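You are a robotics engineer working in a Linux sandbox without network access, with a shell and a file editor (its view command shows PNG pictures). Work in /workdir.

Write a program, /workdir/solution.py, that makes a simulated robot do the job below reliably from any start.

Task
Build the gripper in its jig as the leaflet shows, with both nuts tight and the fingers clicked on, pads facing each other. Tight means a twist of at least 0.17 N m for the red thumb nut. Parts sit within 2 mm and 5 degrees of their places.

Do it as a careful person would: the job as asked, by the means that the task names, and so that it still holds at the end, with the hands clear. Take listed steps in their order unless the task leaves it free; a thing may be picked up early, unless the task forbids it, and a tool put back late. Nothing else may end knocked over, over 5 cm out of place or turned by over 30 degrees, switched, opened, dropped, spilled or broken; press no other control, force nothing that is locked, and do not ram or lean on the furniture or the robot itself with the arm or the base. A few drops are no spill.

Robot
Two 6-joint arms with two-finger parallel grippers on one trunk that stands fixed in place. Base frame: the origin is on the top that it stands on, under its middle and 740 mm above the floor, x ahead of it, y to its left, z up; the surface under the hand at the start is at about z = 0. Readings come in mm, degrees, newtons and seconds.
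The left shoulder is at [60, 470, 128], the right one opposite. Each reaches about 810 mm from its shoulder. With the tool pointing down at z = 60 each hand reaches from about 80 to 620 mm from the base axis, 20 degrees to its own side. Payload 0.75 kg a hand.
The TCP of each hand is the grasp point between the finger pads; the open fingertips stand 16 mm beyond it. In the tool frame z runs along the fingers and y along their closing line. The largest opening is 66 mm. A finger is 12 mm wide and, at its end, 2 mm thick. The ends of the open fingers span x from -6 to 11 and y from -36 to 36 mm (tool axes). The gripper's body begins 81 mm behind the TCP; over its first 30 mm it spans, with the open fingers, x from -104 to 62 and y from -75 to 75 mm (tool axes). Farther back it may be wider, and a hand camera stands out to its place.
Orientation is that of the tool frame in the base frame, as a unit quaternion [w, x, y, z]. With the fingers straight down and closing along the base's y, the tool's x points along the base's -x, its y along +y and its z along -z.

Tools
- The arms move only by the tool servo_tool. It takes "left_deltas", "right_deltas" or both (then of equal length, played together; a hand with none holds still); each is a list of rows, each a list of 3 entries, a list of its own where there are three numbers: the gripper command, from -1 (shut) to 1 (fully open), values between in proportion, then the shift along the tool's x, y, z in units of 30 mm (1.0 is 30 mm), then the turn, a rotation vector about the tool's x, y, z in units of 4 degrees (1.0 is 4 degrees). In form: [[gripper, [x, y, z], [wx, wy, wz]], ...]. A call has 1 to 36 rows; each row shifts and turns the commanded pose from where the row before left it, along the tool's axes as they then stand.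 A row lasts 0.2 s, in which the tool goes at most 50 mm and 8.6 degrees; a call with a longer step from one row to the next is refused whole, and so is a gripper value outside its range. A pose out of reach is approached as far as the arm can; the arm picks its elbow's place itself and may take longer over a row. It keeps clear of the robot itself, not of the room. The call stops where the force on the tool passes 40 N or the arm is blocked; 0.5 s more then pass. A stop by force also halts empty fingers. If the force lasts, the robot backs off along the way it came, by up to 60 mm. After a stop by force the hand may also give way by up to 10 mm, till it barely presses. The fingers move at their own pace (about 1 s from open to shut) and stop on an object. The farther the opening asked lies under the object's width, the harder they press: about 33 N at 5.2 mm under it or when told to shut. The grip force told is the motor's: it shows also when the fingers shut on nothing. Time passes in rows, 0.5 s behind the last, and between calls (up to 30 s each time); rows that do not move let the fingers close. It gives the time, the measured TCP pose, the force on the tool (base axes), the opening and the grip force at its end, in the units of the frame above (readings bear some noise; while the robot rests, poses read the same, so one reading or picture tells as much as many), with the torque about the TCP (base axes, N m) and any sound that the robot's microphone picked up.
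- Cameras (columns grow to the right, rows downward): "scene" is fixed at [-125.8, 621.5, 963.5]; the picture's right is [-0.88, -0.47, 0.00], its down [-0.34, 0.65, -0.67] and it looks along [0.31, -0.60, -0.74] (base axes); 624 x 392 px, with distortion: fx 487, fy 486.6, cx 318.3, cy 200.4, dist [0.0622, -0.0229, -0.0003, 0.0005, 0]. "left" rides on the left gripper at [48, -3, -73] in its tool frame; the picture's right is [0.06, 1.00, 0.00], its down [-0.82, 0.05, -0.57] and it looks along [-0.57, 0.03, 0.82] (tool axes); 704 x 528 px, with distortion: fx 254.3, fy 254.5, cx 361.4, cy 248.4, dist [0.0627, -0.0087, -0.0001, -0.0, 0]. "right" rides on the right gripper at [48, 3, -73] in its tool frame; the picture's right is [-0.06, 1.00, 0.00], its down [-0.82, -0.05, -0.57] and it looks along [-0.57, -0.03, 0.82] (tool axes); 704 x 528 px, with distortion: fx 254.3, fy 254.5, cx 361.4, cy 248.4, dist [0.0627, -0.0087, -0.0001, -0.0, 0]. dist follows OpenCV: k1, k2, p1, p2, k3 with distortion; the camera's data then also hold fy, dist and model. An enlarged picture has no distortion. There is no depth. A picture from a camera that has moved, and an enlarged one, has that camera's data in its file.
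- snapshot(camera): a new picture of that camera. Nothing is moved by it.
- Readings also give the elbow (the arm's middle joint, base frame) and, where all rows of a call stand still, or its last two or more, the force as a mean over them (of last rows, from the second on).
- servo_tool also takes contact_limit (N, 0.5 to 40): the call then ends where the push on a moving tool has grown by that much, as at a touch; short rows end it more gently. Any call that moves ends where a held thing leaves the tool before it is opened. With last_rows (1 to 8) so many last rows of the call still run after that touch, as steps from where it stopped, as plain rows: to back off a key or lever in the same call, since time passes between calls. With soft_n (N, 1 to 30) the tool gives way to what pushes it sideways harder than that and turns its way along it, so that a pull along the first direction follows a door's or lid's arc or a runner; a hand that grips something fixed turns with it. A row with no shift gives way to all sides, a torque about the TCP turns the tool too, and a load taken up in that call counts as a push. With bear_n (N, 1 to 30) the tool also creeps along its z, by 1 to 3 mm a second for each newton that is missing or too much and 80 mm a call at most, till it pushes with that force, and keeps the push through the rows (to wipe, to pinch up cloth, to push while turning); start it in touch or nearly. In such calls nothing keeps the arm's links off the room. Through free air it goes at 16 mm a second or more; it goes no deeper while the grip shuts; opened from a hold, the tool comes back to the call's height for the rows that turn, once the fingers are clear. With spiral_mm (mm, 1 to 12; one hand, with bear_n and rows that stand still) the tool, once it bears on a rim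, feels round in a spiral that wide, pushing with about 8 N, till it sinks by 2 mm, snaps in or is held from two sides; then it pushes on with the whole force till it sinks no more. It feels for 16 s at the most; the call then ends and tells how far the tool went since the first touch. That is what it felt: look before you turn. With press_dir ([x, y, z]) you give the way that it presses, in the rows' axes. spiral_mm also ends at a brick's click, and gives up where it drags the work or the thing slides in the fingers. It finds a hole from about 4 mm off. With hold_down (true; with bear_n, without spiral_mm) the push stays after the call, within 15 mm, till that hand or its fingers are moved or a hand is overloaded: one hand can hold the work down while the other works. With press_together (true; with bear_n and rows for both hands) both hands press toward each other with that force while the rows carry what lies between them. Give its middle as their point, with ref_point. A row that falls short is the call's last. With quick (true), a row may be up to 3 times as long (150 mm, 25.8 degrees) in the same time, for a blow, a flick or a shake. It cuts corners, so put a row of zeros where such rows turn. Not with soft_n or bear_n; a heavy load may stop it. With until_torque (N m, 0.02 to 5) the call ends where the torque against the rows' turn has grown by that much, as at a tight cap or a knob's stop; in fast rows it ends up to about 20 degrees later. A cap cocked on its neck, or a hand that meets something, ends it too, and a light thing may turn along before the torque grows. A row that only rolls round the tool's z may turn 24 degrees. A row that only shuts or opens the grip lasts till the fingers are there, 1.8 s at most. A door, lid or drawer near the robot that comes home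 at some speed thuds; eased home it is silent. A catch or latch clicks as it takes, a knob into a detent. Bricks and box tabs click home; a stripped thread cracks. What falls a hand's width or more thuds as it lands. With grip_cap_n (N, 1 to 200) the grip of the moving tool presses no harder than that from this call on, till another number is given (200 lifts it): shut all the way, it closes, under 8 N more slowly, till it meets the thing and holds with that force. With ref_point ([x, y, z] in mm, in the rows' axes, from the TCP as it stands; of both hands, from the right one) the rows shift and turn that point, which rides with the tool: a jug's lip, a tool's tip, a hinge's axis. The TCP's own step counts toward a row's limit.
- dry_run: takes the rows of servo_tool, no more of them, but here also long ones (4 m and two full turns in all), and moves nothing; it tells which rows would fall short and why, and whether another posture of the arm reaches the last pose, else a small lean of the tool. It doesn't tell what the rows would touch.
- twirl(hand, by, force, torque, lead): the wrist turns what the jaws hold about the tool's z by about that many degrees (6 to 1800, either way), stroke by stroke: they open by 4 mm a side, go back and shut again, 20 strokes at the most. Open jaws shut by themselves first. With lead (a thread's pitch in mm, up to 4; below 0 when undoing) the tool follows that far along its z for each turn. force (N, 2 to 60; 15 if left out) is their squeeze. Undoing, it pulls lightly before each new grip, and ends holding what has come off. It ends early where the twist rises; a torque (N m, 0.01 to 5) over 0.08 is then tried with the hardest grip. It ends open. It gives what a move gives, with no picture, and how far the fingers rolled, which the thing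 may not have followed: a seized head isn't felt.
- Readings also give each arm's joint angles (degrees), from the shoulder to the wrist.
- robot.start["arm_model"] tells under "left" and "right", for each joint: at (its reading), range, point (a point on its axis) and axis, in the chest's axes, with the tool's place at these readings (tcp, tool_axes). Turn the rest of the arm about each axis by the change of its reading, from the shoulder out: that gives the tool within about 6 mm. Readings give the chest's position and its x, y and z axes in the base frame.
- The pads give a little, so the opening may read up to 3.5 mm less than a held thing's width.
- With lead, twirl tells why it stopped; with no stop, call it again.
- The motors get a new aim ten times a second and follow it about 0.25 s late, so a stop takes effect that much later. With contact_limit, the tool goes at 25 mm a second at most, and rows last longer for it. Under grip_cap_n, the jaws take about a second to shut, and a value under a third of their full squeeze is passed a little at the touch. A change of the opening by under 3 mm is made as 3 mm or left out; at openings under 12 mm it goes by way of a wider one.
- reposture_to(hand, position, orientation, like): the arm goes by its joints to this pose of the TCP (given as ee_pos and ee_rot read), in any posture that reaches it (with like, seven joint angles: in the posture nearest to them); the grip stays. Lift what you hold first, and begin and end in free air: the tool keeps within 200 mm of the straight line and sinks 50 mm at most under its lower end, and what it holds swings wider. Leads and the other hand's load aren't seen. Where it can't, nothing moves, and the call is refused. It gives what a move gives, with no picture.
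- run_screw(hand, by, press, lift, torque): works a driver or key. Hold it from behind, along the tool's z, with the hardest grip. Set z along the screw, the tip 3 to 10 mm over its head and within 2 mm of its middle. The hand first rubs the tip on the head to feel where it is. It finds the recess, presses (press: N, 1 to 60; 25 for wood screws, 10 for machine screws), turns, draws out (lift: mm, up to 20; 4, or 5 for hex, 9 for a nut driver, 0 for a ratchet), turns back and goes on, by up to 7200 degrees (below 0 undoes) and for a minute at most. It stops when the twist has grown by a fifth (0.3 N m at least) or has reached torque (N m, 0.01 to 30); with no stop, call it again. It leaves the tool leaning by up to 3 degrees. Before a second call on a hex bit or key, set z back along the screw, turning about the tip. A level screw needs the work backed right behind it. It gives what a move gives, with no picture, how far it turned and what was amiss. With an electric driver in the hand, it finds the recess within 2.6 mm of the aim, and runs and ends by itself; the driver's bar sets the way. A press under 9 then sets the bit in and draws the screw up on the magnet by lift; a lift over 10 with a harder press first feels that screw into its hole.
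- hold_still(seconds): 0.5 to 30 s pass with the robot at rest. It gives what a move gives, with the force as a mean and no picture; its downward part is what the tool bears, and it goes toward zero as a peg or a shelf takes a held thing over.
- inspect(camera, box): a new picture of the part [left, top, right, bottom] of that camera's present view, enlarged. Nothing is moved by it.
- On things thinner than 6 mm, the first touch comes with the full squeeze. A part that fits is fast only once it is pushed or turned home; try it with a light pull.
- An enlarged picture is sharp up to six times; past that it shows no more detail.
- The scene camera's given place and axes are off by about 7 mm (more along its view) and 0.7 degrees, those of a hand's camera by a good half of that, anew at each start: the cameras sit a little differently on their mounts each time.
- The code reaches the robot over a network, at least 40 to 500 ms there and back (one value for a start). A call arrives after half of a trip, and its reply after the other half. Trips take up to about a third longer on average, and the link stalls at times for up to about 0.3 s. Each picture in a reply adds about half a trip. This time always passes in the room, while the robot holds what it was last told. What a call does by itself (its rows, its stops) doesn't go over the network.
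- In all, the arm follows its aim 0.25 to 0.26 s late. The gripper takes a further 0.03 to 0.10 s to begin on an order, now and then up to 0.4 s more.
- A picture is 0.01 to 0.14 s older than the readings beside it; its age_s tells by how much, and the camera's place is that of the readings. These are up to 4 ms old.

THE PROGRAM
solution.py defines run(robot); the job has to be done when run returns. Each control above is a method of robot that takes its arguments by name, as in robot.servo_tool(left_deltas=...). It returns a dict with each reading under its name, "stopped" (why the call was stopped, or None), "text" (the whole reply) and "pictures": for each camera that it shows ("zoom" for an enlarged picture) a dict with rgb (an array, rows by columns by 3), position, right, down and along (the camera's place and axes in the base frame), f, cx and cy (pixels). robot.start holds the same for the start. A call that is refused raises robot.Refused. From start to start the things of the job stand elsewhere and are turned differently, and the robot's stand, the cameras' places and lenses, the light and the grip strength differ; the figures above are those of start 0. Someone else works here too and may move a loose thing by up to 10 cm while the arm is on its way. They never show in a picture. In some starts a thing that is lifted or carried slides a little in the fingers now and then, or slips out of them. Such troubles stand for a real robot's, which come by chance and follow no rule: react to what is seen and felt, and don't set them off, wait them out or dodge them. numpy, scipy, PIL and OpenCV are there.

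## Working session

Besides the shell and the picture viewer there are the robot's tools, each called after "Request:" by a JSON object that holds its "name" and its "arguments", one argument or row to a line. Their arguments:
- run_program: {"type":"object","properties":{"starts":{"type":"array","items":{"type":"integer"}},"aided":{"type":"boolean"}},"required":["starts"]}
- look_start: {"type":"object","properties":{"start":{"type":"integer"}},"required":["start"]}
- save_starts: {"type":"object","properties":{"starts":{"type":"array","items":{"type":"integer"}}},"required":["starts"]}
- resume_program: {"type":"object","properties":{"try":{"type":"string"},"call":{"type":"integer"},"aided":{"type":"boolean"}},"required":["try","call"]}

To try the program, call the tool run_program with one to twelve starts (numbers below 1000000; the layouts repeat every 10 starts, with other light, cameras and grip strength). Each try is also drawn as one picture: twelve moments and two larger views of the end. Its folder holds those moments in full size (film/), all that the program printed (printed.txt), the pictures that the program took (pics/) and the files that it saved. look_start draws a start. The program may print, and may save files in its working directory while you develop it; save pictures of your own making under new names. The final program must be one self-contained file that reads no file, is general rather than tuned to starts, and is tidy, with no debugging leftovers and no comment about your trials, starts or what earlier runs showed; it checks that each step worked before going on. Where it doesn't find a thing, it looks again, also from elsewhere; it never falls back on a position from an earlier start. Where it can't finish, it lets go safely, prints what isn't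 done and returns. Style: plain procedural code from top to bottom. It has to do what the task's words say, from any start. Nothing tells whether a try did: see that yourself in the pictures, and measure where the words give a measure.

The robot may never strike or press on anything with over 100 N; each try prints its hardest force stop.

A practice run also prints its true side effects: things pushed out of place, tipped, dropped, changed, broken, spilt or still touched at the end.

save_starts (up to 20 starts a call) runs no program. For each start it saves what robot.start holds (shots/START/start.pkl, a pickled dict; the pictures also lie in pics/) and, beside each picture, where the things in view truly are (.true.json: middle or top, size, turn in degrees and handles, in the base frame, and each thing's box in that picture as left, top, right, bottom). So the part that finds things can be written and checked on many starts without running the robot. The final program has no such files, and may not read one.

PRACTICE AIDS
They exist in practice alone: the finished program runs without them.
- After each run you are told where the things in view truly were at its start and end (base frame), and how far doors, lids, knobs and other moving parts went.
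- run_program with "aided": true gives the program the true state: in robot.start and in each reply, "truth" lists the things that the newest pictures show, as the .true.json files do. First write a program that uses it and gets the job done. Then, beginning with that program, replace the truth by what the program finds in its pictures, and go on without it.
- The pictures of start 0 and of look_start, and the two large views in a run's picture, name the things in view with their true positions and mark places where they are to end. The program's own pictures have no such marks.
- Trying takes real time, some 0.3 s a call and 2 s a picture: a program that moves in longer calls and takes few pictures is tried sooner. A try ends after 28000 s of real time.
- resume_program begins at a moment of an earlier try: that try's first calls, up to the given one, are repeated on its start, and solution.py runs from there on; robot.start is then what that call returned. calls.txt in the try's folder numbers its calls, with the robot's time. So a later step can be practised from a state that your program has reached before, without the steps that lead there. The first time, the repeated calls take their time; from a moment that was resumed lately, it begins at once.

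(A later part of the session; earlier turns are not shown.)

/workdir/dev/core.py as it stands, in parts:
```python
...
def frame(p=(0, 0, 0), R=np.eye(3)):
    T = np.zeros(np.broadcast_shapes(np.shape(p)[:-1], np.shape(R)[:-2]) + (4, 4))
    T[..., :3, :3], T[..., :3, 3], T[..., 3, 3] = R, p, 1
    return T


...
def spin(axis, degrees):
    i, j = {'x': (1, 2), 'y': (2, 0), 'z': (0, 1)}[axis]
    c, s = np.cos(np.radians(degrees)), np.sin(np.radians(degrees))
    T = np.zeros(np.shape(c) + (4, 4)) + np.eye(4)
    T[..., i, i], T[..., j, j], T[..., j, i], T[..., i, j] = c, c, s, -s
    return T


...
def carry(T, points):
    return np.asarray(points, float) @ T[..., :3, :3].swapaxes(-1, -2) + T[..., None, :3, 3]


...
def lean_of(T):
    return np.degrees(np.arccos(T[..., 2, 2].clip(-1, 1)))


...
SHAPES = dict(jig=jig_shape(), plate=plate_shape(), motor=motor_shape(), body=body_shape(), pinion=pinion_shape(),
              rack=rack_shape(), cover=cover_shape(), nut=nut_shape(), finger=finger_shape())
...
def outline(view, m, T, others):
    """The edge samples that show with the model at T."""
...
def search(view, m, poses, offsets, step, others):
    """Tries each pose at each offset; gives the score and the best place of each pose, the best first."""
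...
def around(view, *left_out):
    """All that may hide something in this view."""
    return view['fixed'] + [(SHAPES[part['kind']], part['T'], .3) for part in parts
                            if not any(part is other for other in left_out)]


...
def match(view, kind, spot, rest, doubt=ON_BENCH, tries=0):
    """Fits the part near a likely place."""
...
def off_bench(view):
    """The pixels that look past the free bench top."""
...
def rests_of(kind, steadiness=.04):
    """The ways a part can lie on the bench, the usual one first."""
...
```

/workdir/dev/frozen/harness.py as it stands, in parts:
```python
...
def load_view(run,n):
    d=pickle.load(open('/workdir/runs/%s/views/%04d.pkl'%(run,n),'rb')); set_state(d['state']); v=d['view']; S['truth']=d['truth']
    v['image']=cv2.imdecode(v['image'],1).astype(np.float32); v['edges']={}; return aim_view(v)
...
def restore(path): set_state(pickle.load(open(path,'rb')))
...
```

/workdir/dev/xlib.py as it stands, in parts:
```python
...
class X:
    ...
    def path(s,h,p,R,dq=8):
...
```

```bash
cd /workdir/dev/src; cat j_nuts.py j_ofingers.py k_run.py; cat ../harness.py
```

```text
# ---------------------------------------------------------------- the nuts

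ROLL = np.eye(6)[5]
TIGHT = .23  # N m as read, which includes the wrist's own friction
NUT_GRIP = shift(0, 0, 5) @ DOWN @ shift(0, 0, -TIP)


def roll(arm, angle, step=22, **options):
    """Rolls the wrist alone to this angle."""
    turn = np.clip(angle, *JOINT_RANGE[5]) - arm['aim'][5]
    n = int(abs(turn) / step) + 1
    reply = servo(arm, [[arm['grip'], [0, 0, 0], [0, 0, turn / n / 4]]] * n, **options)
    arm['aim'] = arm['q'] if reply['stopped'] else arm['aim'] + turn * ROLL
    return reply


def free_roll(arm, nut, tool):
    """The nut's pose at the start of the longest stroke that the wrist can make there, and the stroke's length."""
    q = joints_for(arm, nut['place'] @ tool)
    path = q + np.outer(np.arange(-160, 161, 5) - q[5], ROLL)
    for margin in (10, 16, 22, 28):
        clear = (room_for(arm, path, 32, FIXED)[0] > margin) & (np.minimum(*room_for(arm, path, 32, obstacles(nut))) > 1)
        stroke = max((run[clear[run]] for run in np.split(np.arange(len(path)), np.flatnonzero(~clear))), key=len)
        if len(stroke) > 12 and robot_allows(arm, path[stroke][::-1 if arm['aim'][5] > 0 else 1]):
            return yawed(nut['place'], q[5] - path[stroke[0], 5]), 5 * (len(stroke) - 1)
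    raise Trouble('no room to turn the nut')


def start_nut(arm):
    """Sets the held nut on its stud and gives it a first turn."""
    start, stroke = free_roll(arm, arm['held'], inv(arm['hold']))
    bring_over(arm, start)
    hold_at_entry(arm, start)
    lower(arm, start, -2.5)
    stir(arm, start, 1.5)
    see_hold(arm)
    if norm(off_from(arm, start)[:2]) > 2.5:
        raise Trouble('the nut is not on its stud')
    arm['held']['started'] = arm['hand']
    roll(arm, arm['aim'][5] + stroke, 12, until_torque=.1)
    relax(arm)
    let_go(arm)


def run_nut_down(arm, nut):
    """Turns a nut that is on its stud, stroke by stroke, till the wrist feels that it is tight."""
    start, stroke = free_roll(arm, nut, NUT_GRIP)
    tool = start @ NUT_GRIP
    travel(arm, raised(tool, HOVER - 15))
    if not sits_within(arm, nut, (3, 3, 13, 9)):
        nut['started'] = None
        raise Trouble('the nut is not on its stud')
    if norm(place_of(tool_at(arm)) - place_of(tool)) > HOVER:
        travel(arm, raised(tool, HOVER - 15))
        anchor(arm)
    set_jaws(arm, 31)
    drive(arm, line(arm, raised(tool, 8), 12))
    low, snug, tight, arm['width'] = joints_for(arm, tool)[5], False, 0, 22
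    for _ in range(3000 // stroke + 6):
        settle(arm, tool, (0, 0, TIP), within=.8)
        set_jaws(arm, 0)
        if not still_gripping(arm):
            break
        tight = tight + 1 if snug and tighten(arm, low) > TIGHT else 0
        if tight == 2:
            nut['T'] = nut['place']
            return let_go(arm)
        if not tight:
            snug = bool(roll(arm, low + stroke, 16, until_torque=.1)['stopped'])
        set_jaws(arm, 31)
        roll(arm, low)
    let_go(arm)
    raise Trouble('the nut does not come tight')


def tighten(arm, low):
    """Turns on in small steps; gives the greatest torque felt."""
    peak = 0
    for angle in low + np.arange(6, 40, 3):
        peak = max(peak, roll(arm, angle)[arm['hand'] + '_torque'][2])
        if peak > TIGHT + .07:
            break
    relax(arm)
    return peak


# ---------------------------------------------------------------- the fingers

SOCKET = (0, 16.5, 0)


def click_on(arm):
    """Presses the held finger straight down on its rack, harder and harder till it is heard to click."""
    finger = arm['held']
    finger['started'] = arm['hand']
    for force in (12, 16, 20, 24, 28):
        if not finger.get('clicked'):
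            levers = np.degrees(jacobian(arm, arm['q'], carry(arm['hold'], [SOCKET])[0])[2]) / 1000
            drive(arm, [arm['q'] - levers * force / STIFFNESS], True)
    relax(arm)
    let_go(arm)
    if not finger.get('clicked'):
        raise Trouble('the finger does not click')


def grip_in_place(finger):
    """Takes hold of a finger that is on its rack; gives the arm."""
    leg = plan(finger, finger['T'])
    if not leg:
        raise Trouble('no room to take hold of the finger')
    arm, grip = leg[:2]
    grip[arm['hand']] = grip.get(arm['hand'], 0) + 1
    take_hold(arm, finger, grip)
    grip[arm['hand']] -= 1
    return arm


def centre_fingers():
    """Slides the racks back to their places, where fitting the fingers has moved them."""
    for _ in range(6):
        see_racks()
        end = max((0, 1), key=lambda end: abs(slide_of(end)))
        slide, finger = slide_of(end), sliders(end)[1]
        if abs(slide) < 1:
            return
        arm = grip_in_place(finger)
        settle(arm, frame(-slide * finger['T'][:3, 0]) @ tool_at(arm), (0, 0, TIP))
        let_go(arm)
        finger['T'] = seat_of(finger)
        note_slide(end, -slide)
        check_seat(arm, finger)
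    raise Trouble('the fingers could not be centred')


# ---------------------------------------------------------------- the job

PLACES = dict(plate=(0, 0, 10), motor=(0, 0, 19), body=(0, 0, 22.5), pinion=(0, 0, 56.7), rack=(0, 15, 56.7),
              cover=(0, 0, 67), nut=(53, 0, 74.5), finger=(20, 0, 77.2))
STEPS = [('plate', 0), ('motor', 0), ('body', 0), ('pinion', 0), ('rack', 0), ('rack', 1), ('cover', 0), ('nut', 0), ('nut', 1),
         ('finger', 0), ('finger', 1)]


def is_known(part):
    return any(part is other for other in parts)


def find_missing():
    """Looks for any part that has gone missing, first where it was last seen."""
    for kind, (count, *_) in KINDS.items():
        if sum(part['kind'] == kind for part in parts) < count:
            spot, rests = world['last seen'], rests_of(kind)
            add_part(kind, seek(kind, ([look(arm)] for arm in hover_over(spot, 170, 2)), rests) or seek_askew(kind, spot)
                     or seek_everywhere(kind, rests) or seek_askew(kind, place_of(world['jig'])))


def spots_for(arm):
    """Poses on the bench for the part as it is held, the easiest first; the last resort is just as it hangs."""
    part, grip = arm['held'], present_grip(arm)
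    rests = rests_of(part['kind'])
    stops = stops_for(part, rests + [resting(part['kind'], frame(R=part['T'][:3, :3]))])
    cost = strain(arm, stops @ grip['tool'], HOVER) + norm(place_of(stops) - middle(part), axis=1) / 100
    cost += 3 * (stops[:, 2, 2] < .99) + np.resize([0] * len(rests) + [6], len(stops))
    for i in np.argsort(cost)[:np.isfinite(cost).sum()]:
        if crowding(arm, part, stops[i], grip, HOVER, 0) < np.inf and self_crowding(arm, part, stops[i], grip, HOVER) == 0:
            yield stops[i]


def free_hand(arm):
    read(robot.hold_still(seconds=1))
    part = arm['held']
    if part and not still_gripping(arm):
        forget(part)
    relax(arm)
    if part and part.get('started'):
        return let_go(arm)
    here, above = clearance(arm, joints_for(arm, raised(tool_at(arm), np.array([0, HOVER]))))
    if here < min(20, above - 5):
        lift(arm, HOVER, 12)
    if arm['held']:
        for spot in itertools.islice(spots_for(arm), 12):
            if try_travel(arm, raised(spot @ inv(arm['hold']), HOVER - 15)):
                return set_down(arm, spot)
        raise Trouble(f'no room to set the {part["kind"]} down')


def recover(arm):
    """Frees the hand and takes it clear after a step that went wrong."""
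    for _ in range(4):
        try:
            return free_hand(arm) if arm['busy'] else None
        except Trouble as trouble:
            print('While freeing the hand:', trouble)
    if arm['held']:
        raise Trouble('the hand could not be freed')


def attempt(step, *arguments):
    """Takes one step; where it goes wrong, makes ready for another try."""
    try:
        step(*arguments)
    except Trouble as trouble:
        print('Trying again:', trouble)
        for arm in arms.values():
            recover(arm)
    find_missing()


def carry_out(part, leg):
    """Picks a part up and puts it where the plan says. A grip that fails is shunned from then on."""
    arm, grip, part['T'], target, is_place = leg
    if is_place and part['kind'] in SLIDING:
        see_racks()
    grip[arm['hand']] = grip.get(arm['hand'], 0) + 1
    pick(arm, part, grip)
    if not is_place:
        set_down(arm, target)
    else:
        part['place'] = target
        if part['kind'] == 'nut':
            start_nut(arm)
        elif part['kind'] == 'finger':
            insert(arm)
            click_on(arm)
        else:
            insert(arm)
            let_go(arm)
            check_seat(arm, part)
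    grip[arm['hand']] -= 1


def bring(part, place=None):
    """Takes a part one leg on toward its place. Where there is no way, it is tipped toward upright and left to
    settle, or a loose neighbour is moved aside."""
    if leg := plan(part, place):
        return carry_out(part, leg)
    for angle in (90, 78, 66) if lean_of(part['T']) > 45 else ():
        if leg := plan(part, rest=tipped(part, angle)):
            carry_out(part, leg)
            return forget(part)
    ends = np.array([middle(part), place_of(world['jig'])])
    for other in sorted(loose_parts(), key=lambda other: norm(middle(other) - ends, axis=1).min()):
        near = norm(middle(other) - ends, axis=1).min() < 170
        if near and other is not part and not other.get('moved') and (leg := plan(other)):
            carry_out(other, leg)
            other['moved'] = True
            return
    raise Trouble(f'no way to move the {part["kind"]}')


def hemmed_in(part):
    """Whether the assembly, as it grows, would leave the hand no room to take this part."""
    present = parts[:]
    parts[1:] = [part, dict(kind='assembly', T=world['jig'])]
    leg = plan(part)
    parts[:] = present
    return not leg


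def make_room():
    """Moves aside the parts that lie too near the jig to be taken later."""
    for _ in range(5):
        near = [part for part in loose_parts() if part['kind'] != 'plate'
                and distances(carry(part['T'], SKINS[part['kind']]), [(SHAPES['assembly'], world['jig'])]).min() < 99]
        part = next(filter(hemmed_in, near), None)
        if not part:
            return
        attempt(bring, part)


def advance(part):
    """Takes a part one stage on toward being fitted."""
    if not part.get('started'):
        return bring(part, part['place'])
    arm = arms[part['started']]
    if part['kind'] == 'nut':
        run_nut_down(arm, part)
    elif not part.get('clicked'):
        click_on(arm := grip_in_place(part))
    check_seat(arm, part)


def fit_part(kind, end):
    place, part = world['jig'] @ spin('z', 180 * end) @ shift(*PLACES[kind]), None
    for _ in range(16):
        if not is_known(part):
            part = min((part for part in loose_parts() if part['kind'] == kind),
                       key=lambda part: norm(middle(part) - place_of(place)))
            part.update(place=place, end=end)
        attempt(advance, part)
        if part['fitted']:
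            return
    raise Trouble(f'the {kind} could not be fitted')


def withdraw():
    """Sets down whatever is still held and takes both hands clear."""
    for arm in sorted(arms.values(), key=lambda arm: not arm['busy']):
        for step in (recover, park):
            try:
                step(arm)
            except Trouble as trouble:
                print('While withdrawing:', trouble)


def run(given_robot):
    global robot
    robot = given_robot
    for hand in SIDES:
        arms[hand] = new_arm(hand)
    to_do = [('find the parts', survey), ('make room by the jig', make_room)]
    to_do += [(f'fit the {"second " * end}{kind}', functools.partial(fit_part, kind, end)) for kind, end in STEPS]
    to_do += [('centre the fingers', centre_fingers)]
    try:
        while to_do:
            to_do[0][1]()
            to_do.pop(0)
        print('The gripper is built.')
    except Trouble as trouble:
        print(f'Stopped, because {trouble}. Not done:', ', '.join(name for name, _ in to_do))
    withdraw()
"""dev only: logs what core does"""
import sys,os,time,pickle,traceback,functools
os.environ['OPENBLAS_NUM_THREADS']='1'
sys.path.insert(0,os.path.dirname(os.path.abspath(__file__)))
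import numpy as np, cv2
cv2.setNumThreads(1)
import core
from core import *
from dv import draw, KIND
np.set_printoptions(precision=2,suppress=True,linewidth=200)
S=dict(n=0,t=0,depth=0,truth=None,pic=0,reply=None,verbose=1)
OUT=[None]
def log(*a):
    print('%d %.0fs'%(S['n'],S['t']),' '*S['depth']+' '.join(str(x) for x in a),file=OUT[0],flush=True)
class Proxy:
    def __init__(s,r): s.r=r; s.start=r.start; s.Refused=r.Refused
    def __getattr__(s,name):
        f=getattr(s.r,name)
        def g(*a,**k):
            S['n']+=1
            r=f(*a,**k); S['t']=r.get('time_s',S['t'])
            if r.get('truth') and 'pictures' in r and r['pictures']: S['truth']=r['truth']
            if name not in('dry_run','inspect','snapshot'):
                S['reply']=r
                extra=[l for l in r['text'].split('\n') if l.strip() and not l.startswith(('left_','right_','chest','time_s','left joints allow','right joints allow'))]
                if extra or r['stopped']: log('   !',name,r['stopped'] and r['stopped'][:110],[e[:150] for e in extra if e!=r['stopped']])
            elif name=='dry_run' and 'every row is in reach' not in r['text']: log('   dry:',r['text'][:200].replace('\n',' '))
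            return r
        return g
def P(T): return np.round(untwist(T),1).tolist()
def rel(T): return np.round(untwist(inv(world['jig'])@T),2).tolist()
def truth_of(part):
    c=middle(part); L=[t for t in S['truth'] or [] if KIND.get(t['name'])==part['kind']]
    if not L: return ''
    t=min(L,key=lambda t:norm(c-t['centre'])); return 'est-truth %s yaw %s tilt %s'%((c-t['centre']).round(1),t['yaw'],t['tilt'])
def wrap(name,before=None,after=None):
    f=getattr(core,name)
    @functools.wraps(f)
    def g(*a,**k):
        if before: log(name,before(*a,**k))
        S['depth']+=1; t=time.process_time()
        try: r=f(*a,**k)
        except Trouble as e:
            if before or after: log(name,'TROUBLE',e)
            raise
        finally: S['depth']-=1
        if after:
            x=after(r,*a,**k)
            if x is not None: log(name,'->',x,('cpu %.0f'%(time.process_time()-t) if time.process_time()-t>3 else ''))
        return r
    setattr(core,name,g)
def overlay(view,m,T,others,q,tag=''):
    os.makedirs('fits',exist_ok=True); kind=([n for n,x in SHAPES.items() if x is m]+['x'])[0]
    im=draw(view,[(m,T)],others); cv2.putText(im,'%d %s %.2f'%(view['n'],kind,q),(5,20),0,.7,(0,0,255),2)
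    cv2.imwrite('fits/%04d_%s%s.jpg'%(view['n'],kind,tag),im)
def save_fit(r,view,m,T,others,doubt,**k):
    if m is not SHAPES['jig']: overlay(view,m,r[0],others,r[1])
    S['lastfit']=(r[1],gap_between(k.get('prior',T) if k.get('prior') is not None else T,r[0]))
def save_view(view,arm,*a):
    os.makedirs('views',exist_ok=True); view['n']=S['n']
    v={a:b for a,b in view.items() if a not in('edges','colours','above','fixed')}; v['image']=cv2.imencode('.png',view['image'].round().astype(np.uint8))[1]
    pickle.dump(dict(view=v,truth=S['truth'],state=state(False)),open('views/%04d.pkl'%S['n'],'wb'))
def load_view(run,n):
    d=pickle.load(open('/workdir/runs/%s/views/%04d.pkl'%(run,n),'rb')); set_state(d['state']); v=d['view']; S['truth']=d['truth']
    v['image']=cv2.imdecode(v['image'],1).astype(np.float32); v['edges']={}; return aim_view(v)
def state(full=True):
    slim=lambda p:{k:v for k,v in p.items() if k!='view'}
    A={h:dict(a,held=None if not a['held'] else [i for i,p in enumerate(parts) if p is a['held']][0]) for h,a in arms.items()}
    return dict(arms=A,world={k:v for k,v in world.items() if full or np.size(v)<100},parts=[slim(p) for p in parts],n=S['n'])
def set_state(d):
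    parts[:]=d['parts']; world.update(d['world']); arms.update(d['arms']); S['n']=d['n']
    for a in arms.values(): a.setdefault('fix',SAME); a['held']=None if a['held'] is None else parts[a['held']]
def lf(): return 'q %.2f d %s'%(S['lastfit'][0],S['lastfit'][1].round(1).tolist())
def force(arm): return np.round(S['reply'][arm['hand']+'_wrist_force']).tolist()
def checkpoint(tag):
    pickle.dump(state(),open('ck_%s.pkl'%tag,'wb')); log('CHECKPOINT',tag,S['n'])
def restore(path): set_state(pickle.load(open(path,'rb')))
def install(robot):
    OUT[0]=open('out.txt','w'); core.robot=Proxy(robot); core.print=lambda *a:log('PRINT',*a)
    wrap('fit_well',None,save_fit); wrap('look',None,save_view)
    if S['verbose']>1: wrap('calibrate',None,lambda r,V:'jig %s n %s rms %s'%(P(world['jig']),[sum('jig' in v and v['hand']==h for v in V) for h in arms],np.array([gap_between(world['jig'],v['T']@v['jig']) for v in V if 'jig' in v]).std(0)))
    wrap('calibrate_on_jig',None,lambda r,V:[a['flaws'][[0,1,2,3,4,5,12,13,14]].round(1).tolist() for a in arms.values()])
    wrap('confirm',lambda a,p:(p['kind'],middle(p).round().tolist(),round(float(p['score']),2)),lambda r,a,p:str(r and round(r['score'],2)))
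    for n in ('seek','seek_askew'): wrap(n,None,lambda r,*a:'%s %s %.2f lean %.0f %s'%(r['kind'],middle(r).round().tolist(),r['score'],lean_of(r['T']),truth_of(r)) if r else 'none')
    wrap('find_askew',None,lambda r,*a:'; '.join('%.2f lean %.0f %s'%(p['score'],lean_of(p['T']),truth_of(p)) for p in r[:2]))
    wrap('plan',None,lambda r,p,pl=None,rest=None:'none' if not r else '%s %s grip %s w %.1f c %.1f lean %.0f/%.0f last %s to %s'%(p['kind'],r[0]['hand'],P(r[1]['tool']@shift(PAD,0,TIP)),r[1]['width'],r[1]['cost'],*[np.degrees(np.arccos(-(T@r[1]['tool'])[2,2].clip(-1,1))) for T in r[2:4]],r[4],P(r[3])))
    wrap('measure',None,lambda r,a,p,*x,**k:lf()+' '+truth_of(dict(p,T=r[0]))+(' rel %s'%rel(r[0]) if p['fitted'] else ''))
    wrap('see_hold',None,lambda r,a:'%.2f '%r+lf()+' gap %.1f '%a['gap']+truth_of(a['held']))
    def s0(a,T,pt,above=0,within=.4): S['n0']=S['n']; return None
    f=core.settle
    def settle2(a,T,pt,above=0,within=.4):
        n=S['n']; f(a,T,pt,above,within); log('settle',S['n']-n,gap_between(T@frame(pt),tool_at(a)@frame(pt)).round(2).tolist())
    core.settle=settle2
    f2=core.drive
    def drive2(a,goals,pressing=False,*x,**k):
        r=f2(a,goals,pressing,*x,**k)
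        if pressing: log('press: short by',gap_between(tool_at(a,goals[-1]),tool_at(a))[:3].round(1).tolist(),'F',force(a),'rel',rel(a['held']['T']) if a['held'] else '')
        return r
    core.drive=drive2
    wrap('stir',None,lambda r,a,p,rad:'%s F %s rel %s'%(rad,force(a),rel(a['held']['T'])))
    for n in ('pick','insert','set_down','recover','click_on','grip_in_place'): wrap(n,lambda *a:'')
    wrap('free_roll',None,lambda r,*a:r[1]); wrap('tighten',None,lambda r,a,l:'%.2f q6 %.0f'%(r,a['q'][5]-l))
    wrap('roll',None,lambda r,a,ang,step=22,**k:None if not k and abs(step-22)<1 and a['grip']>-1 else 'q6 %.0f T %.2f gap %.1f tip %s'%(a['q'][5],r[a['hand']+'_torque'][2],a['gap'],rel(tool_at(a)@shift(0,0,16.5))[:3]))
    wrap('see_slide',None,lambda r,a,e:None if r else 'end %d UNSURE'%e)
    wrap('anchor',None,lambda r,a:'q %.2f fix %s'%(S['lastfit'][0],untwist(inv(world['jig']@shift(0,0,60))@a['fix']@world['jig']@shift(0,0,60)).round(1).tolist()))
    wrap('misfit',None,lambda r,p:'%s q %.2f off %s %s'%(p['kind'],S['lastfit'][0],untwist(inv(seat_of(p))@p['T']).round(1).tolist(),truth_of(p)))
    wrap('note_slide',None,lambda r,e,st:'end %d by %.1f now %.1f %s'%(e,st,slide_of(e),truth_of(sliders(e)[0])))
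    wrap('hemmed_in',None,lambda r,p:'%s %s'%(p['kind'],r)); wrap('survey',None,lambda r:checkpoint('survey')); wrap('fit_part',None,lambda r,k,e:checkpoint('%s%d'%(k,e)))
def guarded(f):
    try: f()
    except BaseException: log(traceback.format_exc())
    log('END cpu %.0f'%time.process_time())
def rewind(run,n,ck):
    """state at picture n of a run, big arrays from a checkpoint"""
    restore(ck); set_state(pickle.load(open('/workdir/runs/%s/views/%04d.pkl'%(run,n),'rb'))['state'])

def full(robot):
    install(robot); guarded(lambda:core.run(core.robot))


def sabotaged(robot):
    """practice only: lets parts fall on purpose"""
    install(robot); key=int(abs(robot.start['left_ee_pos'][0]*1000+robot.start['right_ee_pos'][2]*7919))%100000; dice=np.random.default_rng(key)
    import json; todo=json.load(open('/workdir/dev/frozen/sabotage.json')); done=set(); f=core.carry_out
    over=list(dice.permutation(todo['over'])[:todo['n_over']]); bench=list(dice.permutation(todo['bench'])[:todo['n_bench']]); log('SABOTAGE over',over,'bench',bench)
    def drop(arm):
        set_jaws(arm,66); core.robot.hold_still(seconds=1); raise Trouble('SABOTAGE')
    def carry_out2(part,leg):
        k=part['kind']; arm,grip=leg[:2]
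        if k in bench:
            bench.remove(k); part['T']=leg[2]; core.pick(arm,part,grip); drop(arm)
        if k in over and leg[4]:
            over.remove(k); part['T']=leg[2]; core.pick(arm,part,grip)
            for _ in range(9):
                off=frame((*dice.uniform(-30,30,2),0))@yawed(leg[3],dice.uniform(-35,35))
                if try_travel(arm,raised(off@inv(arm['hold']),ENTRY[k]+35)): drop(arm)
            raise Trouble('no sabotage')
        return f(part,leg)
    core.carry_out=carry_out2
    fp=core.fit_part
    def fp2(k,e):
        if not over and not bench and not any(p['kind']==k for p in []) and todo['stop']: raise Trouble('test over')
        fp(k,e)
    core.fit_part=fp2
    guarded(lambda:core.run(core.robot))
```

```bash
cd /workdir/runs; for r in 036_*; do echo "== $r"; grep -E "seek(_askew)? -> [a-z]+ \[" $r/out.txt | awk 'NR>11' | cut -c1-150; done; cat ../dev/ov.sh; cat ../dev/t34.py
```

```text
== 036_start40
110 266s  seek_askew -> plate [189.0, -45.0, 52.0] 0.91 lean 0 est-truth [0.7 0.6 0.5] yaw -83.0 tilt 0 cpu 48
160 353s  seek -> motor [155.0, 219.0, 27.0] 0.82 lean 0 est-truth [ 3.   0.6 -0.6] yaw 4.0 tilt 0 
199 493s  seek_askew -> motor [188.0, -52.0, 51.0] 0.85 lean 9 est-truth [ 0.6  0.9 -0.5] yaw 31.0 tilt 0 cpu 115
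311 725s  seek_askew -> pinion [170.0, -30.0, 77.0] 0.75 lean 1 est-truth [ 1.1  0.9 -1.4] yaw -33.0 tilt 0 cpu 63
344 811s  seek_askew -> pinion [169.0, -26.0, 76.0] 0.75 lean 0 est-truth [ 1.5  1.1 -2. ] yaw -47.0 tilt 0 cpu 63
400 920s  seek -> rack [5.0, -164.0, 16.0] 0.76 lean 0 est-truth [-0.1  0.9 -0. ] yaw 60.0 tilt 0 cpu 6
511 1150s  seek -> cover [113.0, -265.0, 4.0] 0.90 lean 0 est-truth [-0.2  0.7 -0.4] yaw -119.0 tilt 0 
570 1265s  seek -> nut [239.0, -73.0, 7.0] 0.77 lean 0 est-truth [ 1.5  0.3 -0. ] yaw -177.0 tilt 0 
597 1329s  seek -> nut [230.0, 16.0, 7.0] 0.83 lean 180 est-truth [ 1.5  1.  -0. ] yaw -105.0 tilt 180 
626 1402s  seek -> nut [482.0, 369.0, 11.0] 0.78 lean 90 est-truth [ 4.  -3.  -0.1] yaw -54.0 tilt 90 
== 036_start41
117 240s seek -> rack [75.0, -46.0, 16.0] 0.76 lean 0 est-truth [-0.4  1.9  0. ] yaw -23.0 tilt 0 cpu 8
169 382s  seek_askew -> plate [182.0, -47.0, 55.0] 0.63 lean 3 est-truth [-0.7  1.5  3.9] yaw -115.0 tilt 0 cpu 48
202 471s  seek_askew -> plate [177.0, -39.0, 51.0] 0.77 lean 5 est-truth [2.4 0.8 0. ] yaw -101.0 tilt 0 cpu 48
425 1203s  seek_askew -> body [167.0, -68.0, 65.0] 0.93 lean 36 est-truth [ 0.1  1.2 -0.1] yaw -166.0 tilt 36 cpu 38
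487 1370s  seek_askew -> body [177.0, -75.0, 46.0] 0.96 lean 90 est-truth [-0.9  1.1 -0.7] yaw -173.0 tilt 90 cpu 40
522 1470s  seek -> pinion [80.0, 47.0, 9.0] 0.80 lean 0 est-truth [-0.1  1.6 -0.9] yaw 143.0 tilt 0 cpu 3
588 1660s  seek -> nut [160.0, 60.0, 7.0] 0.79 lean 180 est-truth [ 0.2  1.5 -0. ] yaw 150.0 tilt 180 
== 036_start42
153 309s  seek_askew -> motor [103.0, 11.0, 39.0] 0.80 lean 89 est-truth [ 1.9  1.2 -2.1] yaw -86.0 tilt 90 cpu 55
205 398s  seek -> body [-78.0, 316.0, 21.0] 0.93 lean 180 est-truth [ 1.5  0.8 -0.5] yaw -66.0 tilt 0 cpu 4
273 536s  seek -> body [-45.0, 159.0, 21.0] 0.99 lean 180 est-truth [  1.4  -0.5 -47.7] yaw 0.0 tilt 179 cpu 3
410 808s  seek -> pinion [153.0, -217.0, 9.0] 0.84 lean 0 est-truth [ 2.7  2.5 -0.6] yaw 128.0 tilt 0 cpu 4
447 889s  seek_askew -> pinion [62.0, 5.0, 73.0] 0.74 lean 72 est-truth [ 1.2  2.7 -0.3] yaw 114.0 tilt 71 cpu 62
475 964s  seek -> rack [156.0, -31.0, 16.0] 0.86 lean 0 est-truth [1.5 1.9 0.2] yaw -66.0 tilt 0 cpu 9
527 1096s  seek -> finger [133.0, 111.0, 6.0] 0.75 lean 103 est-truth [ 2.1  2.6 -0.1] yaw -151.0 tilt 103 cpu 6
== 036_start44
122 269s  seek_askew -> plate [142.0, -71.0, 50.0] 0.89 lean 3 est-truth [-2.  -1.3  0.4] yaw -67.0 tilt 3 cpu 46
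203 424s  seek_askew -> motor [158.0, -20.0, 50.0] 0.82 lean 10 est-truth [-2.7 -2.1 -0.9] yaw -163.0 tilt 0 cpu 56
228 512s  seek_askew -> motor [158.0, -20.0, 50.0] 0.84 lean 8 est-truth [-2.6 -2.3 -0.8] yaw -163.0 tilt 0 cpu 56
284 599s  seek -> body [253.0, -226.0, 24.0] 0.85 lean 90 est-truth [-2.7 -2.6 -0.5] yaw -98.0 tilt 90 cpu 6
292 616s  seek -> body [313.0, -243.0, 23.0] 0.85 lean 90 est-truth [-3.3 -2.7 -0.7] yaw -89.0 tilt 90 cpu 7
582 1103s  seek_askew -> cover [217.0, -18.0, 27.0] 0.67 lean 134 est-truth [-1.2 -6.   6.7] yaw 91.0 tilt 48 cpu 48
602 1134s  seek -> finger [282.0, -55.0, 6.0] 0.82 lean 103 est-truth [-2.8 -2.9 -0. ] yaw -115.0 tilt 103 cpu 6
655 1223s  seek -> nut [86.0, -199.0, 7.0] 0.86 lean 180 est-truth [-2.4 -2.1 -0.1] yaw -166.0 tilt 180 
== 036_start45
121 266s  seek_askew -> plate [105.0, 1.0, 47.0] 0.88 lean 0 est-truth [3.7 0.5 0.9] yaw -43.0 tilt 0 cpu 50
190 398s  seek -> motor [178.0, -79.0, 27.0] 0.87 lean 0 est-truth [ 3.6  0.5 -0.5] yaw 8.0 tilt 0 
226 495s  seek_askew -> motor [109.0, 15.0, 41.0] 0.77 lean 90 est-truth [ 3.   1.8 -0.3] yaw -79.0 tilt 90 cpu 56
343 691s  seek -> pinion [170.0, 18.0, 10.0] 0.76 lean 0 est-truth [ 3.6  1.7 -0.1] yaw 90.0 tilt 0 cpu 3
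409 800s  seek -> rack [225.0, -143.0, 16.0] 0.86 lean 0 est-truth [4.5 1.5 0.3] yaw 162.0 tilt 0 cpu 12
520 972s  seek -> cover [74.0, 254.0, 3.0] 0.68 lean 0 est-truth [ 1.6  0.8 -0.6] yaw -124.0 tilt 0 cpu 5
580 1062s  seek -> nut [137.0, -169.0, 7.0] 0.89 lean 180 est-truth [ 5.1  0.9 -0. ] yaw 135.0 tilt 180 
== 036_start47
106 253s  seek_askew -> plate [77.0, -16.0, 49.0] 0.91 lean 3 est-truth [-1.5 -0.9  0.4] yaw -116.0 tilt 3 cpu 48
169 359s  seek -> motor [200.0, -328.0, 28.0] 0.84 lean 0 est-truth [-2.4 -1.8 -0.5] yaw -97.0 tilt 0 
205 446s  seek_askew -> motor [81.0, -2.0, 50.0] 0.81 lean 0 est-truth [-0.6 -1.2 -0.6] yaw -174.0 tilt 0 cpu 55
287 631s  seek_askew -> body [79.0, 16.0, 69.0] 0.63 lean 80 est-truth [ 0.2 -0.3 -2.8] yaw -34.0 tilt 11 cpu 38
== 036_start48
211 517s  seek_askew -> plate [89.0, 25.0, 51.0] 0.89 lean 4 est-truth [-3.3 -0.4  0.8] yaw 106.0 tilt 3 cpu 47
310 684s  seek -> body [17.0, 252.0, 22.0] 0.94 lean 180 est-truth [-2.6  0.   0.1] yaw 76.0 tilt 0 
380 837s  seek -> body [204.0, 121.0, 22.0] 0.98 lean 180 est-truth [-3.  -0.2  0.2] yaw -150.0 tilt 180 cpu 5
523 1144s  seek_askew -> pinion [81.0, 18.0, 65.0] 0.67 lean 171 est-truth [ -2.   -0.8 -12.8] yaw 91.0 tilt 0 cpu 66
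560 1217s  seek -> pinion [57.0, -221.0, 14.0] 0.80 lean 90 est-truth [-1.9 -1.2 -0.4] yaw 97.0 tilt 90 cpu 3
568 1259s  seek -> pinion [57.0, -221.0, 14.0] 0.83 lean 90 est-truth [-1.9 -1.1 -0.4] yaw 97.0 tilt 90 
576 1302s  seek -> pinion [57.0, -221.0, 14.0] 0.80 lean 90 est-truth [-1.9 -1.1 -0.4] yaw 97.0 tilt 90 cpu 3
584 1345s  seek -> pinion [57.0, -221.0, 14.0] 0.83 lean 90 est-truth [-2.1 -0.9 -0.4] yaw 97.0 tilt 90 cpu 3
611 1420s  seek -> pinion [67.0, -221.0, 10.0] 0.75 lean 0 est-truth [-1.2 -1.  -0.1] yaw 143.0 tilt 0 cpu 3
669 1512s  seek -> rack [262.0, -166.0, 16.0] 0.76 lean 0 est-truth [-2.3  0.8  0. ] yaw 91.0 tilt 0 cpu 6
849 1818s  seek -> nut [125.0, -112.0, 7.0] 0.84 lean 0 est-truth [-2.3 -0.4 -0. ] yaw -80.0 tilt 0 
1157 2396s  seek -> finger [-7.0, 84.0, 9.0] 0.92 lean 89 est-truth [-2.6 -0.2 -0.2] yaw 80.0 tilt 88 cpu 9
== 036_start49
154 326s  seek_askew -> plate [172.0, -26.0, 50.0] 0.86 lean 3 est-truth [-0.1 -0.2  1. ] yaw 58.0 tilt 3 cpu 47
210 407s  seek -> motor [97.0, 253.0, 28.0] 0.82 lean 0 est-truth [-2.8 -0.8 -0.4] yaw 11.0 tilt 0 
276 503s  seek -> body [89.0, -36.0, 25.0] 0.77 lean 90 est-truth [14.7 27.4  0.6] yaw -119.0 tilt 90 cpu 8
381 679s  seek -> pinion [174.0, -177.0, 10.0] 0.76 lean 0 est-truth [ 0.8  0.2 -0.1] yaw -119.0 tilt 0 cpu 4
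416 763s  seek_askew -> pinion [184.0, -45.0, 74.0] 0.76 lean 50 est-truth [ 0.3  0.1 -0.7] yaw 12.0 tilt 49 cpu 61
564 986s  seek -> cover [229.0, 7.0, 24.0] 0.90 lean 90 est-truth [-0.9  0.5 -0.3] yaw -84.0 tilt 90 
#!/bin/bash
for d in /workdir/runs/$1*; do echo "== $(basename $d) $(grep CHECKPOINT $d/out.txt | awk '{printf "%s:%s ", $4,$5}')"; grep "PRINT\|Error" $d/out.txt | sed 's/PRINT//; s/Trying again://; s/Not done.*//; s/ [0-9]*s  */ /' | cut -c1-${2:-80} | awk '{k=$0; sub(/^[0-9]+ +/,"",k); if (!(k in n)) o[i++]=k; n[k]=n[k]" "$1} END{for(j=0;j<i;j++) print "   " o[j] " @" n[o[j]]}'; done
from harness import *
for run,n in (('034_start23',110),('035_start34',111)):
    v=load_view(run,n); t=time.time()
    for p in find_askew(v,'plate',world['last seen'])[:3]: print('   %.2f'%p['score'],truth_of(p),lean_of(p['T']),time.time()-t)
```

```bash
cd /workdir/dev; cat > t36.py <<'EOF'
from harness import *
import glob,re
cases=[]
for d in sorted(glob.glob('/workdir/runs/036_*')):
    run=os.path.basename(d); L=[l for l in open(d+'/out.txt') if re.search(r'seek -> [a-z]+ \[',l)]
    for l in L[11:]:
        m=re.match(r'(\d+) \d+s\s+seek -> (\w+) \[([^\]]*)\] ([\d.]+) lean (\d+).*tilt (\d+)',l)
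        cases.append((run,int(m[1]),m[2],eval(m[3]),int(m[5]),int(m[6])))
for run,n,kind,c,lean,tilt in cases:
    restore('/workdir/runs/%s/ck_survey.pkl'%run); v=load_view(run,n); t=time.time()
    v['above']['off bench']=off_bench(v)
    out=[]
    for rest in rests_of(kind):
        f=[p for p in match(v,kind,frame((c[0],c[1],0)),rest,tries=2)] if len(SHAPES[kind]['corners']) else []
        if np.ptp(carry(rest, SHAPES[kind]['corners'])[:, 0]) > 100:
            f=[p for a in range(0,180,40) for p in match(v,kind,frame((c[0],c[1],0))@spin('z',a),rest)]
        if f:
            p=max(f,key=lambda p:p['score']); N=len(outline(v,SHAPES[kind],p['T'],around(v)))
            out.append('%3.0f: %.2f N%d e%.0f'%(lean_of(rest),p['score'],N,(p['score']-.5)*N))
    print(run[-2:],n,kind,'was',lean,'true',tilt,'|',' | '.join(out),'%.0fs'%(time.time()-t),flush=True)
EOF
OPENBLAS_NUM_THREADS=1 timeout 560 python t36.py
```

```text
40 160 motor was 0 true 0 |   0: 0.84 N259 e89 |  90: 0.54 N276 e11 2s
40 400 rack was 0 true 0 |   0: 0.76 N432 e113 | 152: 0.61 N395 e43 |  99: 0.41 N318 e-28 |  90: 0.42 N517 e-39 |  90: 0.38 N416 e-49 7s
40 511 cover was 0 true 0 |   0: 0.58 N759 e63 |  90: 0.34 N778 e-123 | 180: 0.90 N759 e300 10s
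40 570 nut was 0 true 0 |   0: 0.77 N154 e42 |  90: 0.47 N158 e-5 |  53: 0.55 N151 e7 | 180: 0.54 N173 e7 2s
40 597 nut was 180 true 180 |   0: 0.76 N146 e37 |  90: 0.48 N160 e-3 |  53: 0.62 N141 e17 | 180: 0.82 N167 e54 2s
40 626 nut was 90 true 90 |   0: 0.50 N154 e1 |  90: 0.79 N166 e48 |  53: 0.56 N151 e10 | 180: 0.56 N173 e10 2s
41 117 rack was 0 true 0 |   0: 0.76 N363 e94 | 152: 0.50 N359 e1 |  99: 0.40 N267 e-26 |  90: 0.37 N457 e-59 |  90: 0.36 N326 e-46 7s
41 522 pinion was 0 true 0 |   0: 0.81 N421 e129 |  90: 0.51 N314 e3 | 123: 0.48 N310 e-6 | 180: 0.64 N305 e41 3s
41 588 nut was 180 true 180 |   0: 0.72 N154 e33 |  90: 0.56 N163 e10 |  53: 0.76 N150 e39 | 180: 0.79 N176 e51 2s
42 205 body was 180 true 0 |   0: 0.96 N755 e349 |  90: 0.44 N250 e-15 |  90: 0.56 N360 e21 | 180: 0.93 N361 e156 9s
42 273 body was 180 true 179 |   0: 0.51 N806 e12 |  90: 0.38 N829 e-97 |  90: 0.68 N380 e68 | 180: 0.99 N380 e184 9s
42 410 pinion was 0 true 0 |   0: 0.84 N432 e147 |  90: 0.53 N296 e8 | 123: 0.58 N316 e24 | 180: 0.58 N313 e26 3s
42 475 rack was 0 true 0 |   0: 0.86 N423 e153 | 152: 0.49 N353 e-3 |  99: 0.32 N315 e-57 |  90: 0.33 N480 e-80 |  90: 0.48 N326 e-7 7s
42 527 finger was 103 true 103 | 103: 0.75 N430 e110 |  89: 0.59 N312 e27 |  90: 0.50 N366 e-0 |   0: 0.61 N449 e48 | 109: 0.53 N405 e10 6s
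44 284 body was 90 true 90 |   0: 0.36 N796 e-111 |  90: 0.17 N346 e-116 |  90: 0.85 N380 e133 | 180: 0.59 N380 e33 9s
44 292 body was 90 true 90 |   0: 0.37 N790 e-107 |  90: 0.27 N292 e-67 |  90: 0.85 N378 e131 | 180: 0.61 N376 e42 8s
44 602 finger was 103 true 103 | 103: 0.80 N316 e94 |  89: 0.65 N259 e39 |  90: 0.56 N312 e17 |   0: 0.52 N338 e7 | 109: 0.62 N300 e36 6s
44 655 nut was 180 true 180 |   0: 0.72 N154 e34 |  90: 0.47 N156 e-4 |  53: 0.72 N151 e34 | 180: 0.86 N173 e63 2s
45 190 motor was 0 true 0 |   0: 0.87 N314 e116 |  90: 0.54 N312 e14 2s
45 343 pinion was 0 true 0 |   0: 0.76 N383 e98 |  90: 0.58 N323 e27 | 123: 0.48 N313 e-5 | 180: 0.69 N296 e56 3s
45 409 rack was 0 true 0 |   0: 0.86 N492 e177 | 152: 0.47 N400 e-12 |  99: 0.30 N300 e-61 |  90: 0.27 N503 e-118 |  90: 0.38 N416 e-50 7s
45 520 cover was 0 true 0 |   0: 0.65 N904 e136 |  90: 0.50 N589 e2 | 180: 0.65 N904 e133 10s
45 580 nut was 180 true 180 |   0: 0.81 N154 e48 |  90: 0.53 N153 e5 |  53: 0.61 N150 e17 | 180: 0.85 N158 e56 2s
47 169 motor was 0 true 0 |   0: 0.84 N322 e109 |  90: 0.53 N314 e8 2s
48 310 body was 180 true 0 |   0: 0.85 N656 e229 |  90: 0.34 N395 e-63 |  90: 0.47 N230 e-7 | 180: 0.62 N236 e29 9s
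48 380 body was 180 true 180 |   0: 0.30 N806 e-159 |  90: 0.15 N375 e-132 |  90: 0.58 N726 e57 | 180: 0.98 N380 e184 10s
48 560 pinion was 90 true 90 |   0: 0.53 N424 e14 |  90: 0.81 N231 e71 | 123: 0.52 N316 e7 | 180: 0.49 N318 e-3 3s
48 568 pinion was 90 true 90 |   0: 0.49 N433 e-6 |  90: 0.84 N280 e96 | 123: 0.54 N316 e12 | 180: 0.43 N306 e-21 3s
48 576 pinion was 90 true 90 |   0: 0.49 N434 e-2 |  90: 0.81 N280 e86 | 123: 0.50 N314 e1 | 180: 0.47 N314 e-10 3s
48 584 pinion was 90 true 90 |   0: 0.49 N433 e-5 |  90: 0.83 N280 e93 | 123: 0.53 N314 e8 | 180: 0.47 N315 e-10 3s
48 611 pinion was 0 true 0 |   0: 0.76 N433 e112 |  90: 0.52 N232 e6 | 123: 0.52 N315 e6 | 180: 0.46 N316 e-14 3s
48 669 rack was 0 true 0 |   0: 0.76 N496 e131 | 152: 0.49 N395 e-2 |  99: 0.39 N315 e-36 |  90: 0.48 N506 e-9 |  90: 0.55 N438 e23 7s
48 849 nut was 0 true 0 |   0: 0.84 N154 e53 |  90: 0.54 N156 e6 |  53: 0.65 N148 e23 | 180: 0.64 N170 e24 2s
48 1157 finger was 89 true 88 | 103: 0.49 N419 e-6 |  89: 0.93 N284 e121 |  90: 0.26 N358 e-85 |   0: 0.38 N367 e-46 | 109: 0.27 N398 e-91 6s
49 210 motor was 0 true 0 |   0: 0.83 N251 e84 |  90: 0.53 N264 e8 2s
49 276 body was 90 true 90 |   0: 0.28 N632 e-136 |  90: 0.20 N319 e-96 |  90: 0.31 N182 e-35 | 180: 0.33 N189 e-32 7s
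49 381 pinion was 0 true 0 |   0: 0.76 N437 e114 |  90: 0.57 N316 e22 | 123: 0.59 N300 e27 | 180: 0.60 N314 e32 3s
49 564 cover was 90 true 90 |   0: 0.42 N518 e-39 |  90: 0.89 N840 e332 | 180: 0.43 N517 e-37 9s
```

```bash
cd /workdir/runs; tail -40 036_start47/out.txt | cut -c1-190; echo; grep -n "PRINT" 036_start47/out.txt | cut -c1-120 | head -30
```

```text
551 1222s  pick 
555 1228s   measure -> q 0.90 d [0.1, -0.5, -0.4, 0.4, -0.0, -0.1] est-truth [ 0.4 -0.5 -2.5] yaw -33.0 tilt 11 
560 1234s   measure -> q 0.85 d [-0.1, 0.4, 0.1, 0.0, -0.3, 0.1] est-truth [ 0.3 -0.1 -2.5] yaw -33.0 tilt 11 
562 1237s   settle 2 [-0.48, -0.39, -0.12, -0.62, 0.02, 0.08]
565 1243s   pick TROUBLE the jaws missed the body
565 1243s  PRINT Trying again: the jaws missed the body
565 1243s  recover 
565 1243s  recover 
571 1271s  plan -> body right grip [-2.6, 16.5, 22.2, 80.9, -46.7, -46.7] w 44.5 c 7.2 lean 56/30 last False to [167.1, -221.7, 65.0, -78.6, -62.8, -78.6] cpu 21
571 1271s  pick 
575 1277s   measure -> q 0.91 d [-0.0, 0.5, 0.1, 0.2, 0.0, 0.3] est-truth [ 0.4  0.4 -2.4] yaw -33.0 tilt 11 
580 1283s   measure -> q 0.72 d [-0.3, -0.2, 0.6, 0.2, -0.0, 0.3] est-truth [-0.8  0.  -1.9] yaw -33.0 tilt 10 
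581 1286s   settle 1 [0.01, -0.29, -0.08, -0.8, 0.34, 0.3]
584 1291s   pick TROUBLE the jaws missed the body
584 1291s  PRINT Trying again: the jaws missed the body
584 1291s  recover 
584 1291s  recover 
590 1319s  plan -> body right grip [-2.6, 16.5, 22.2, -52.4, -90.7, 90.7] w 44.5 c 7.2 lean 57/30 last False to [167.1, -221.7, 65.0, -78.6, -62.8, -78.6] cpu 20
590 1319s  pick 
594 1325s   measure -> q 0.87 d [-1.6, -3.3, -0.1, -0.1, 0.1, -0.6] est-truth [-1.5 -3.1 -2. ] yaw -33.0 tilt 11 
599 1330s   measure -> q 0.87 d [1.5, 3.2, -0.9, -0.0, 0.0, 0.0] est-truth [-0.   0.1 -2.9] yaw -33.0 tilt 11 
600 1332s   settle 1 [-0.14, -0.13, 0.36, -0.43, -0.47, -0.02]
603 1338s   pick TROUBLE the jaws missed the body
603 1338s  PRINT Trying again: the jaws missed the body
603 1338s  recover 
603 1338s  recover 
609 1363s  plan -> body right grip [-1.8, 15.6, 22.2, -34.7, -106.7, 106.7] w 44.5 c 7.9 lean 34/54 last False to [194.8, 153.4, 65.0, -118.0, -17.9, -118.0] cpu 19
609 1363s  pick 
613 1369s   measure -> q 0.90 d [0.1, -0.5, -0.1, -0.5, 0.3, 0.0] est-truth [ 0.1 -0.4 -2.7] yaw -33.0 tilt 11 
618 1375s   measure -> q 0.89 d [0.0, 0.3, 0.4, 0.5, -0.5, 0.1] est-truth [ 0.1 -0.2 -2.6] yaw -33.0 tilt 11 
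622 1381s   settle 4 [-0.36, 0.45, 0.02, -0.19, -0.26, -0.0]
625 1386s   pick TROUBLE the jaws missed the body
625 1386s  PRINT Trying again: the jaws missed the body
625 1386s  recover 
625 1386s  recover 
627 1388s  fit_part TROUBLE the body could not be fitted
627 1388s PRINT Stopped, because the body could not be fitted. Not done: fit the body, fit the pinion, fit the rack, fit the second rack, fit the cover, fit the nut, fit the second nut, fit 
627 1388s recover 
631 1395s recover 
633 1397s END cpu 634

29:92 204s  PRINT Trying again: SABOTAGE
56:164 354s  PRINT Trying again: SABOTAGE
66:188 393s  PRINT Trying again: SABOTAGE
93:272 566s  PRINT Trying again: SABOTAGE
105:304 676s  PRINT Trying again: the jaws missed the body
114:327 726s  PRINT Trying again: the jaws missed the body
123:352 781s  PRINT Trying again: the jaws missed the body
132:377 835s  PRINT Trying again: the jaws missed the body
141:398 882s  PRINT Trying again: the jaws missed the body
150:419 929s  PRINT Trying again: the jaws missed the body
159:444 983s  PRINT Trying again: the jaws missed the body
168:469 1039s  PRINT Trying again: the jaws missed the body
178:493 1084s  PRINT Trying again: the arm fell short
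180:497 1090s   PRINT While freeing the hand: the arm fell short
188:520 1141s  PRINT Trying again: the jaws missed the body
197:545 1194s  PRINT Trying again: the jaws missed the body
206:565 1243s  PRINT Trying again: the jaws missed the body
215:584 1291s  PRINT Trying again: the jaws missed the body
224:603 1338s  PRINT Trying again: the jaws missed the body
233:625 1386s  PRINT Trying again: the jaws missed the body
237:627 1388s PRINT Stopped, because the body could not be fitted. Not done: fit the body, fit the pinion, fit the rack,
```

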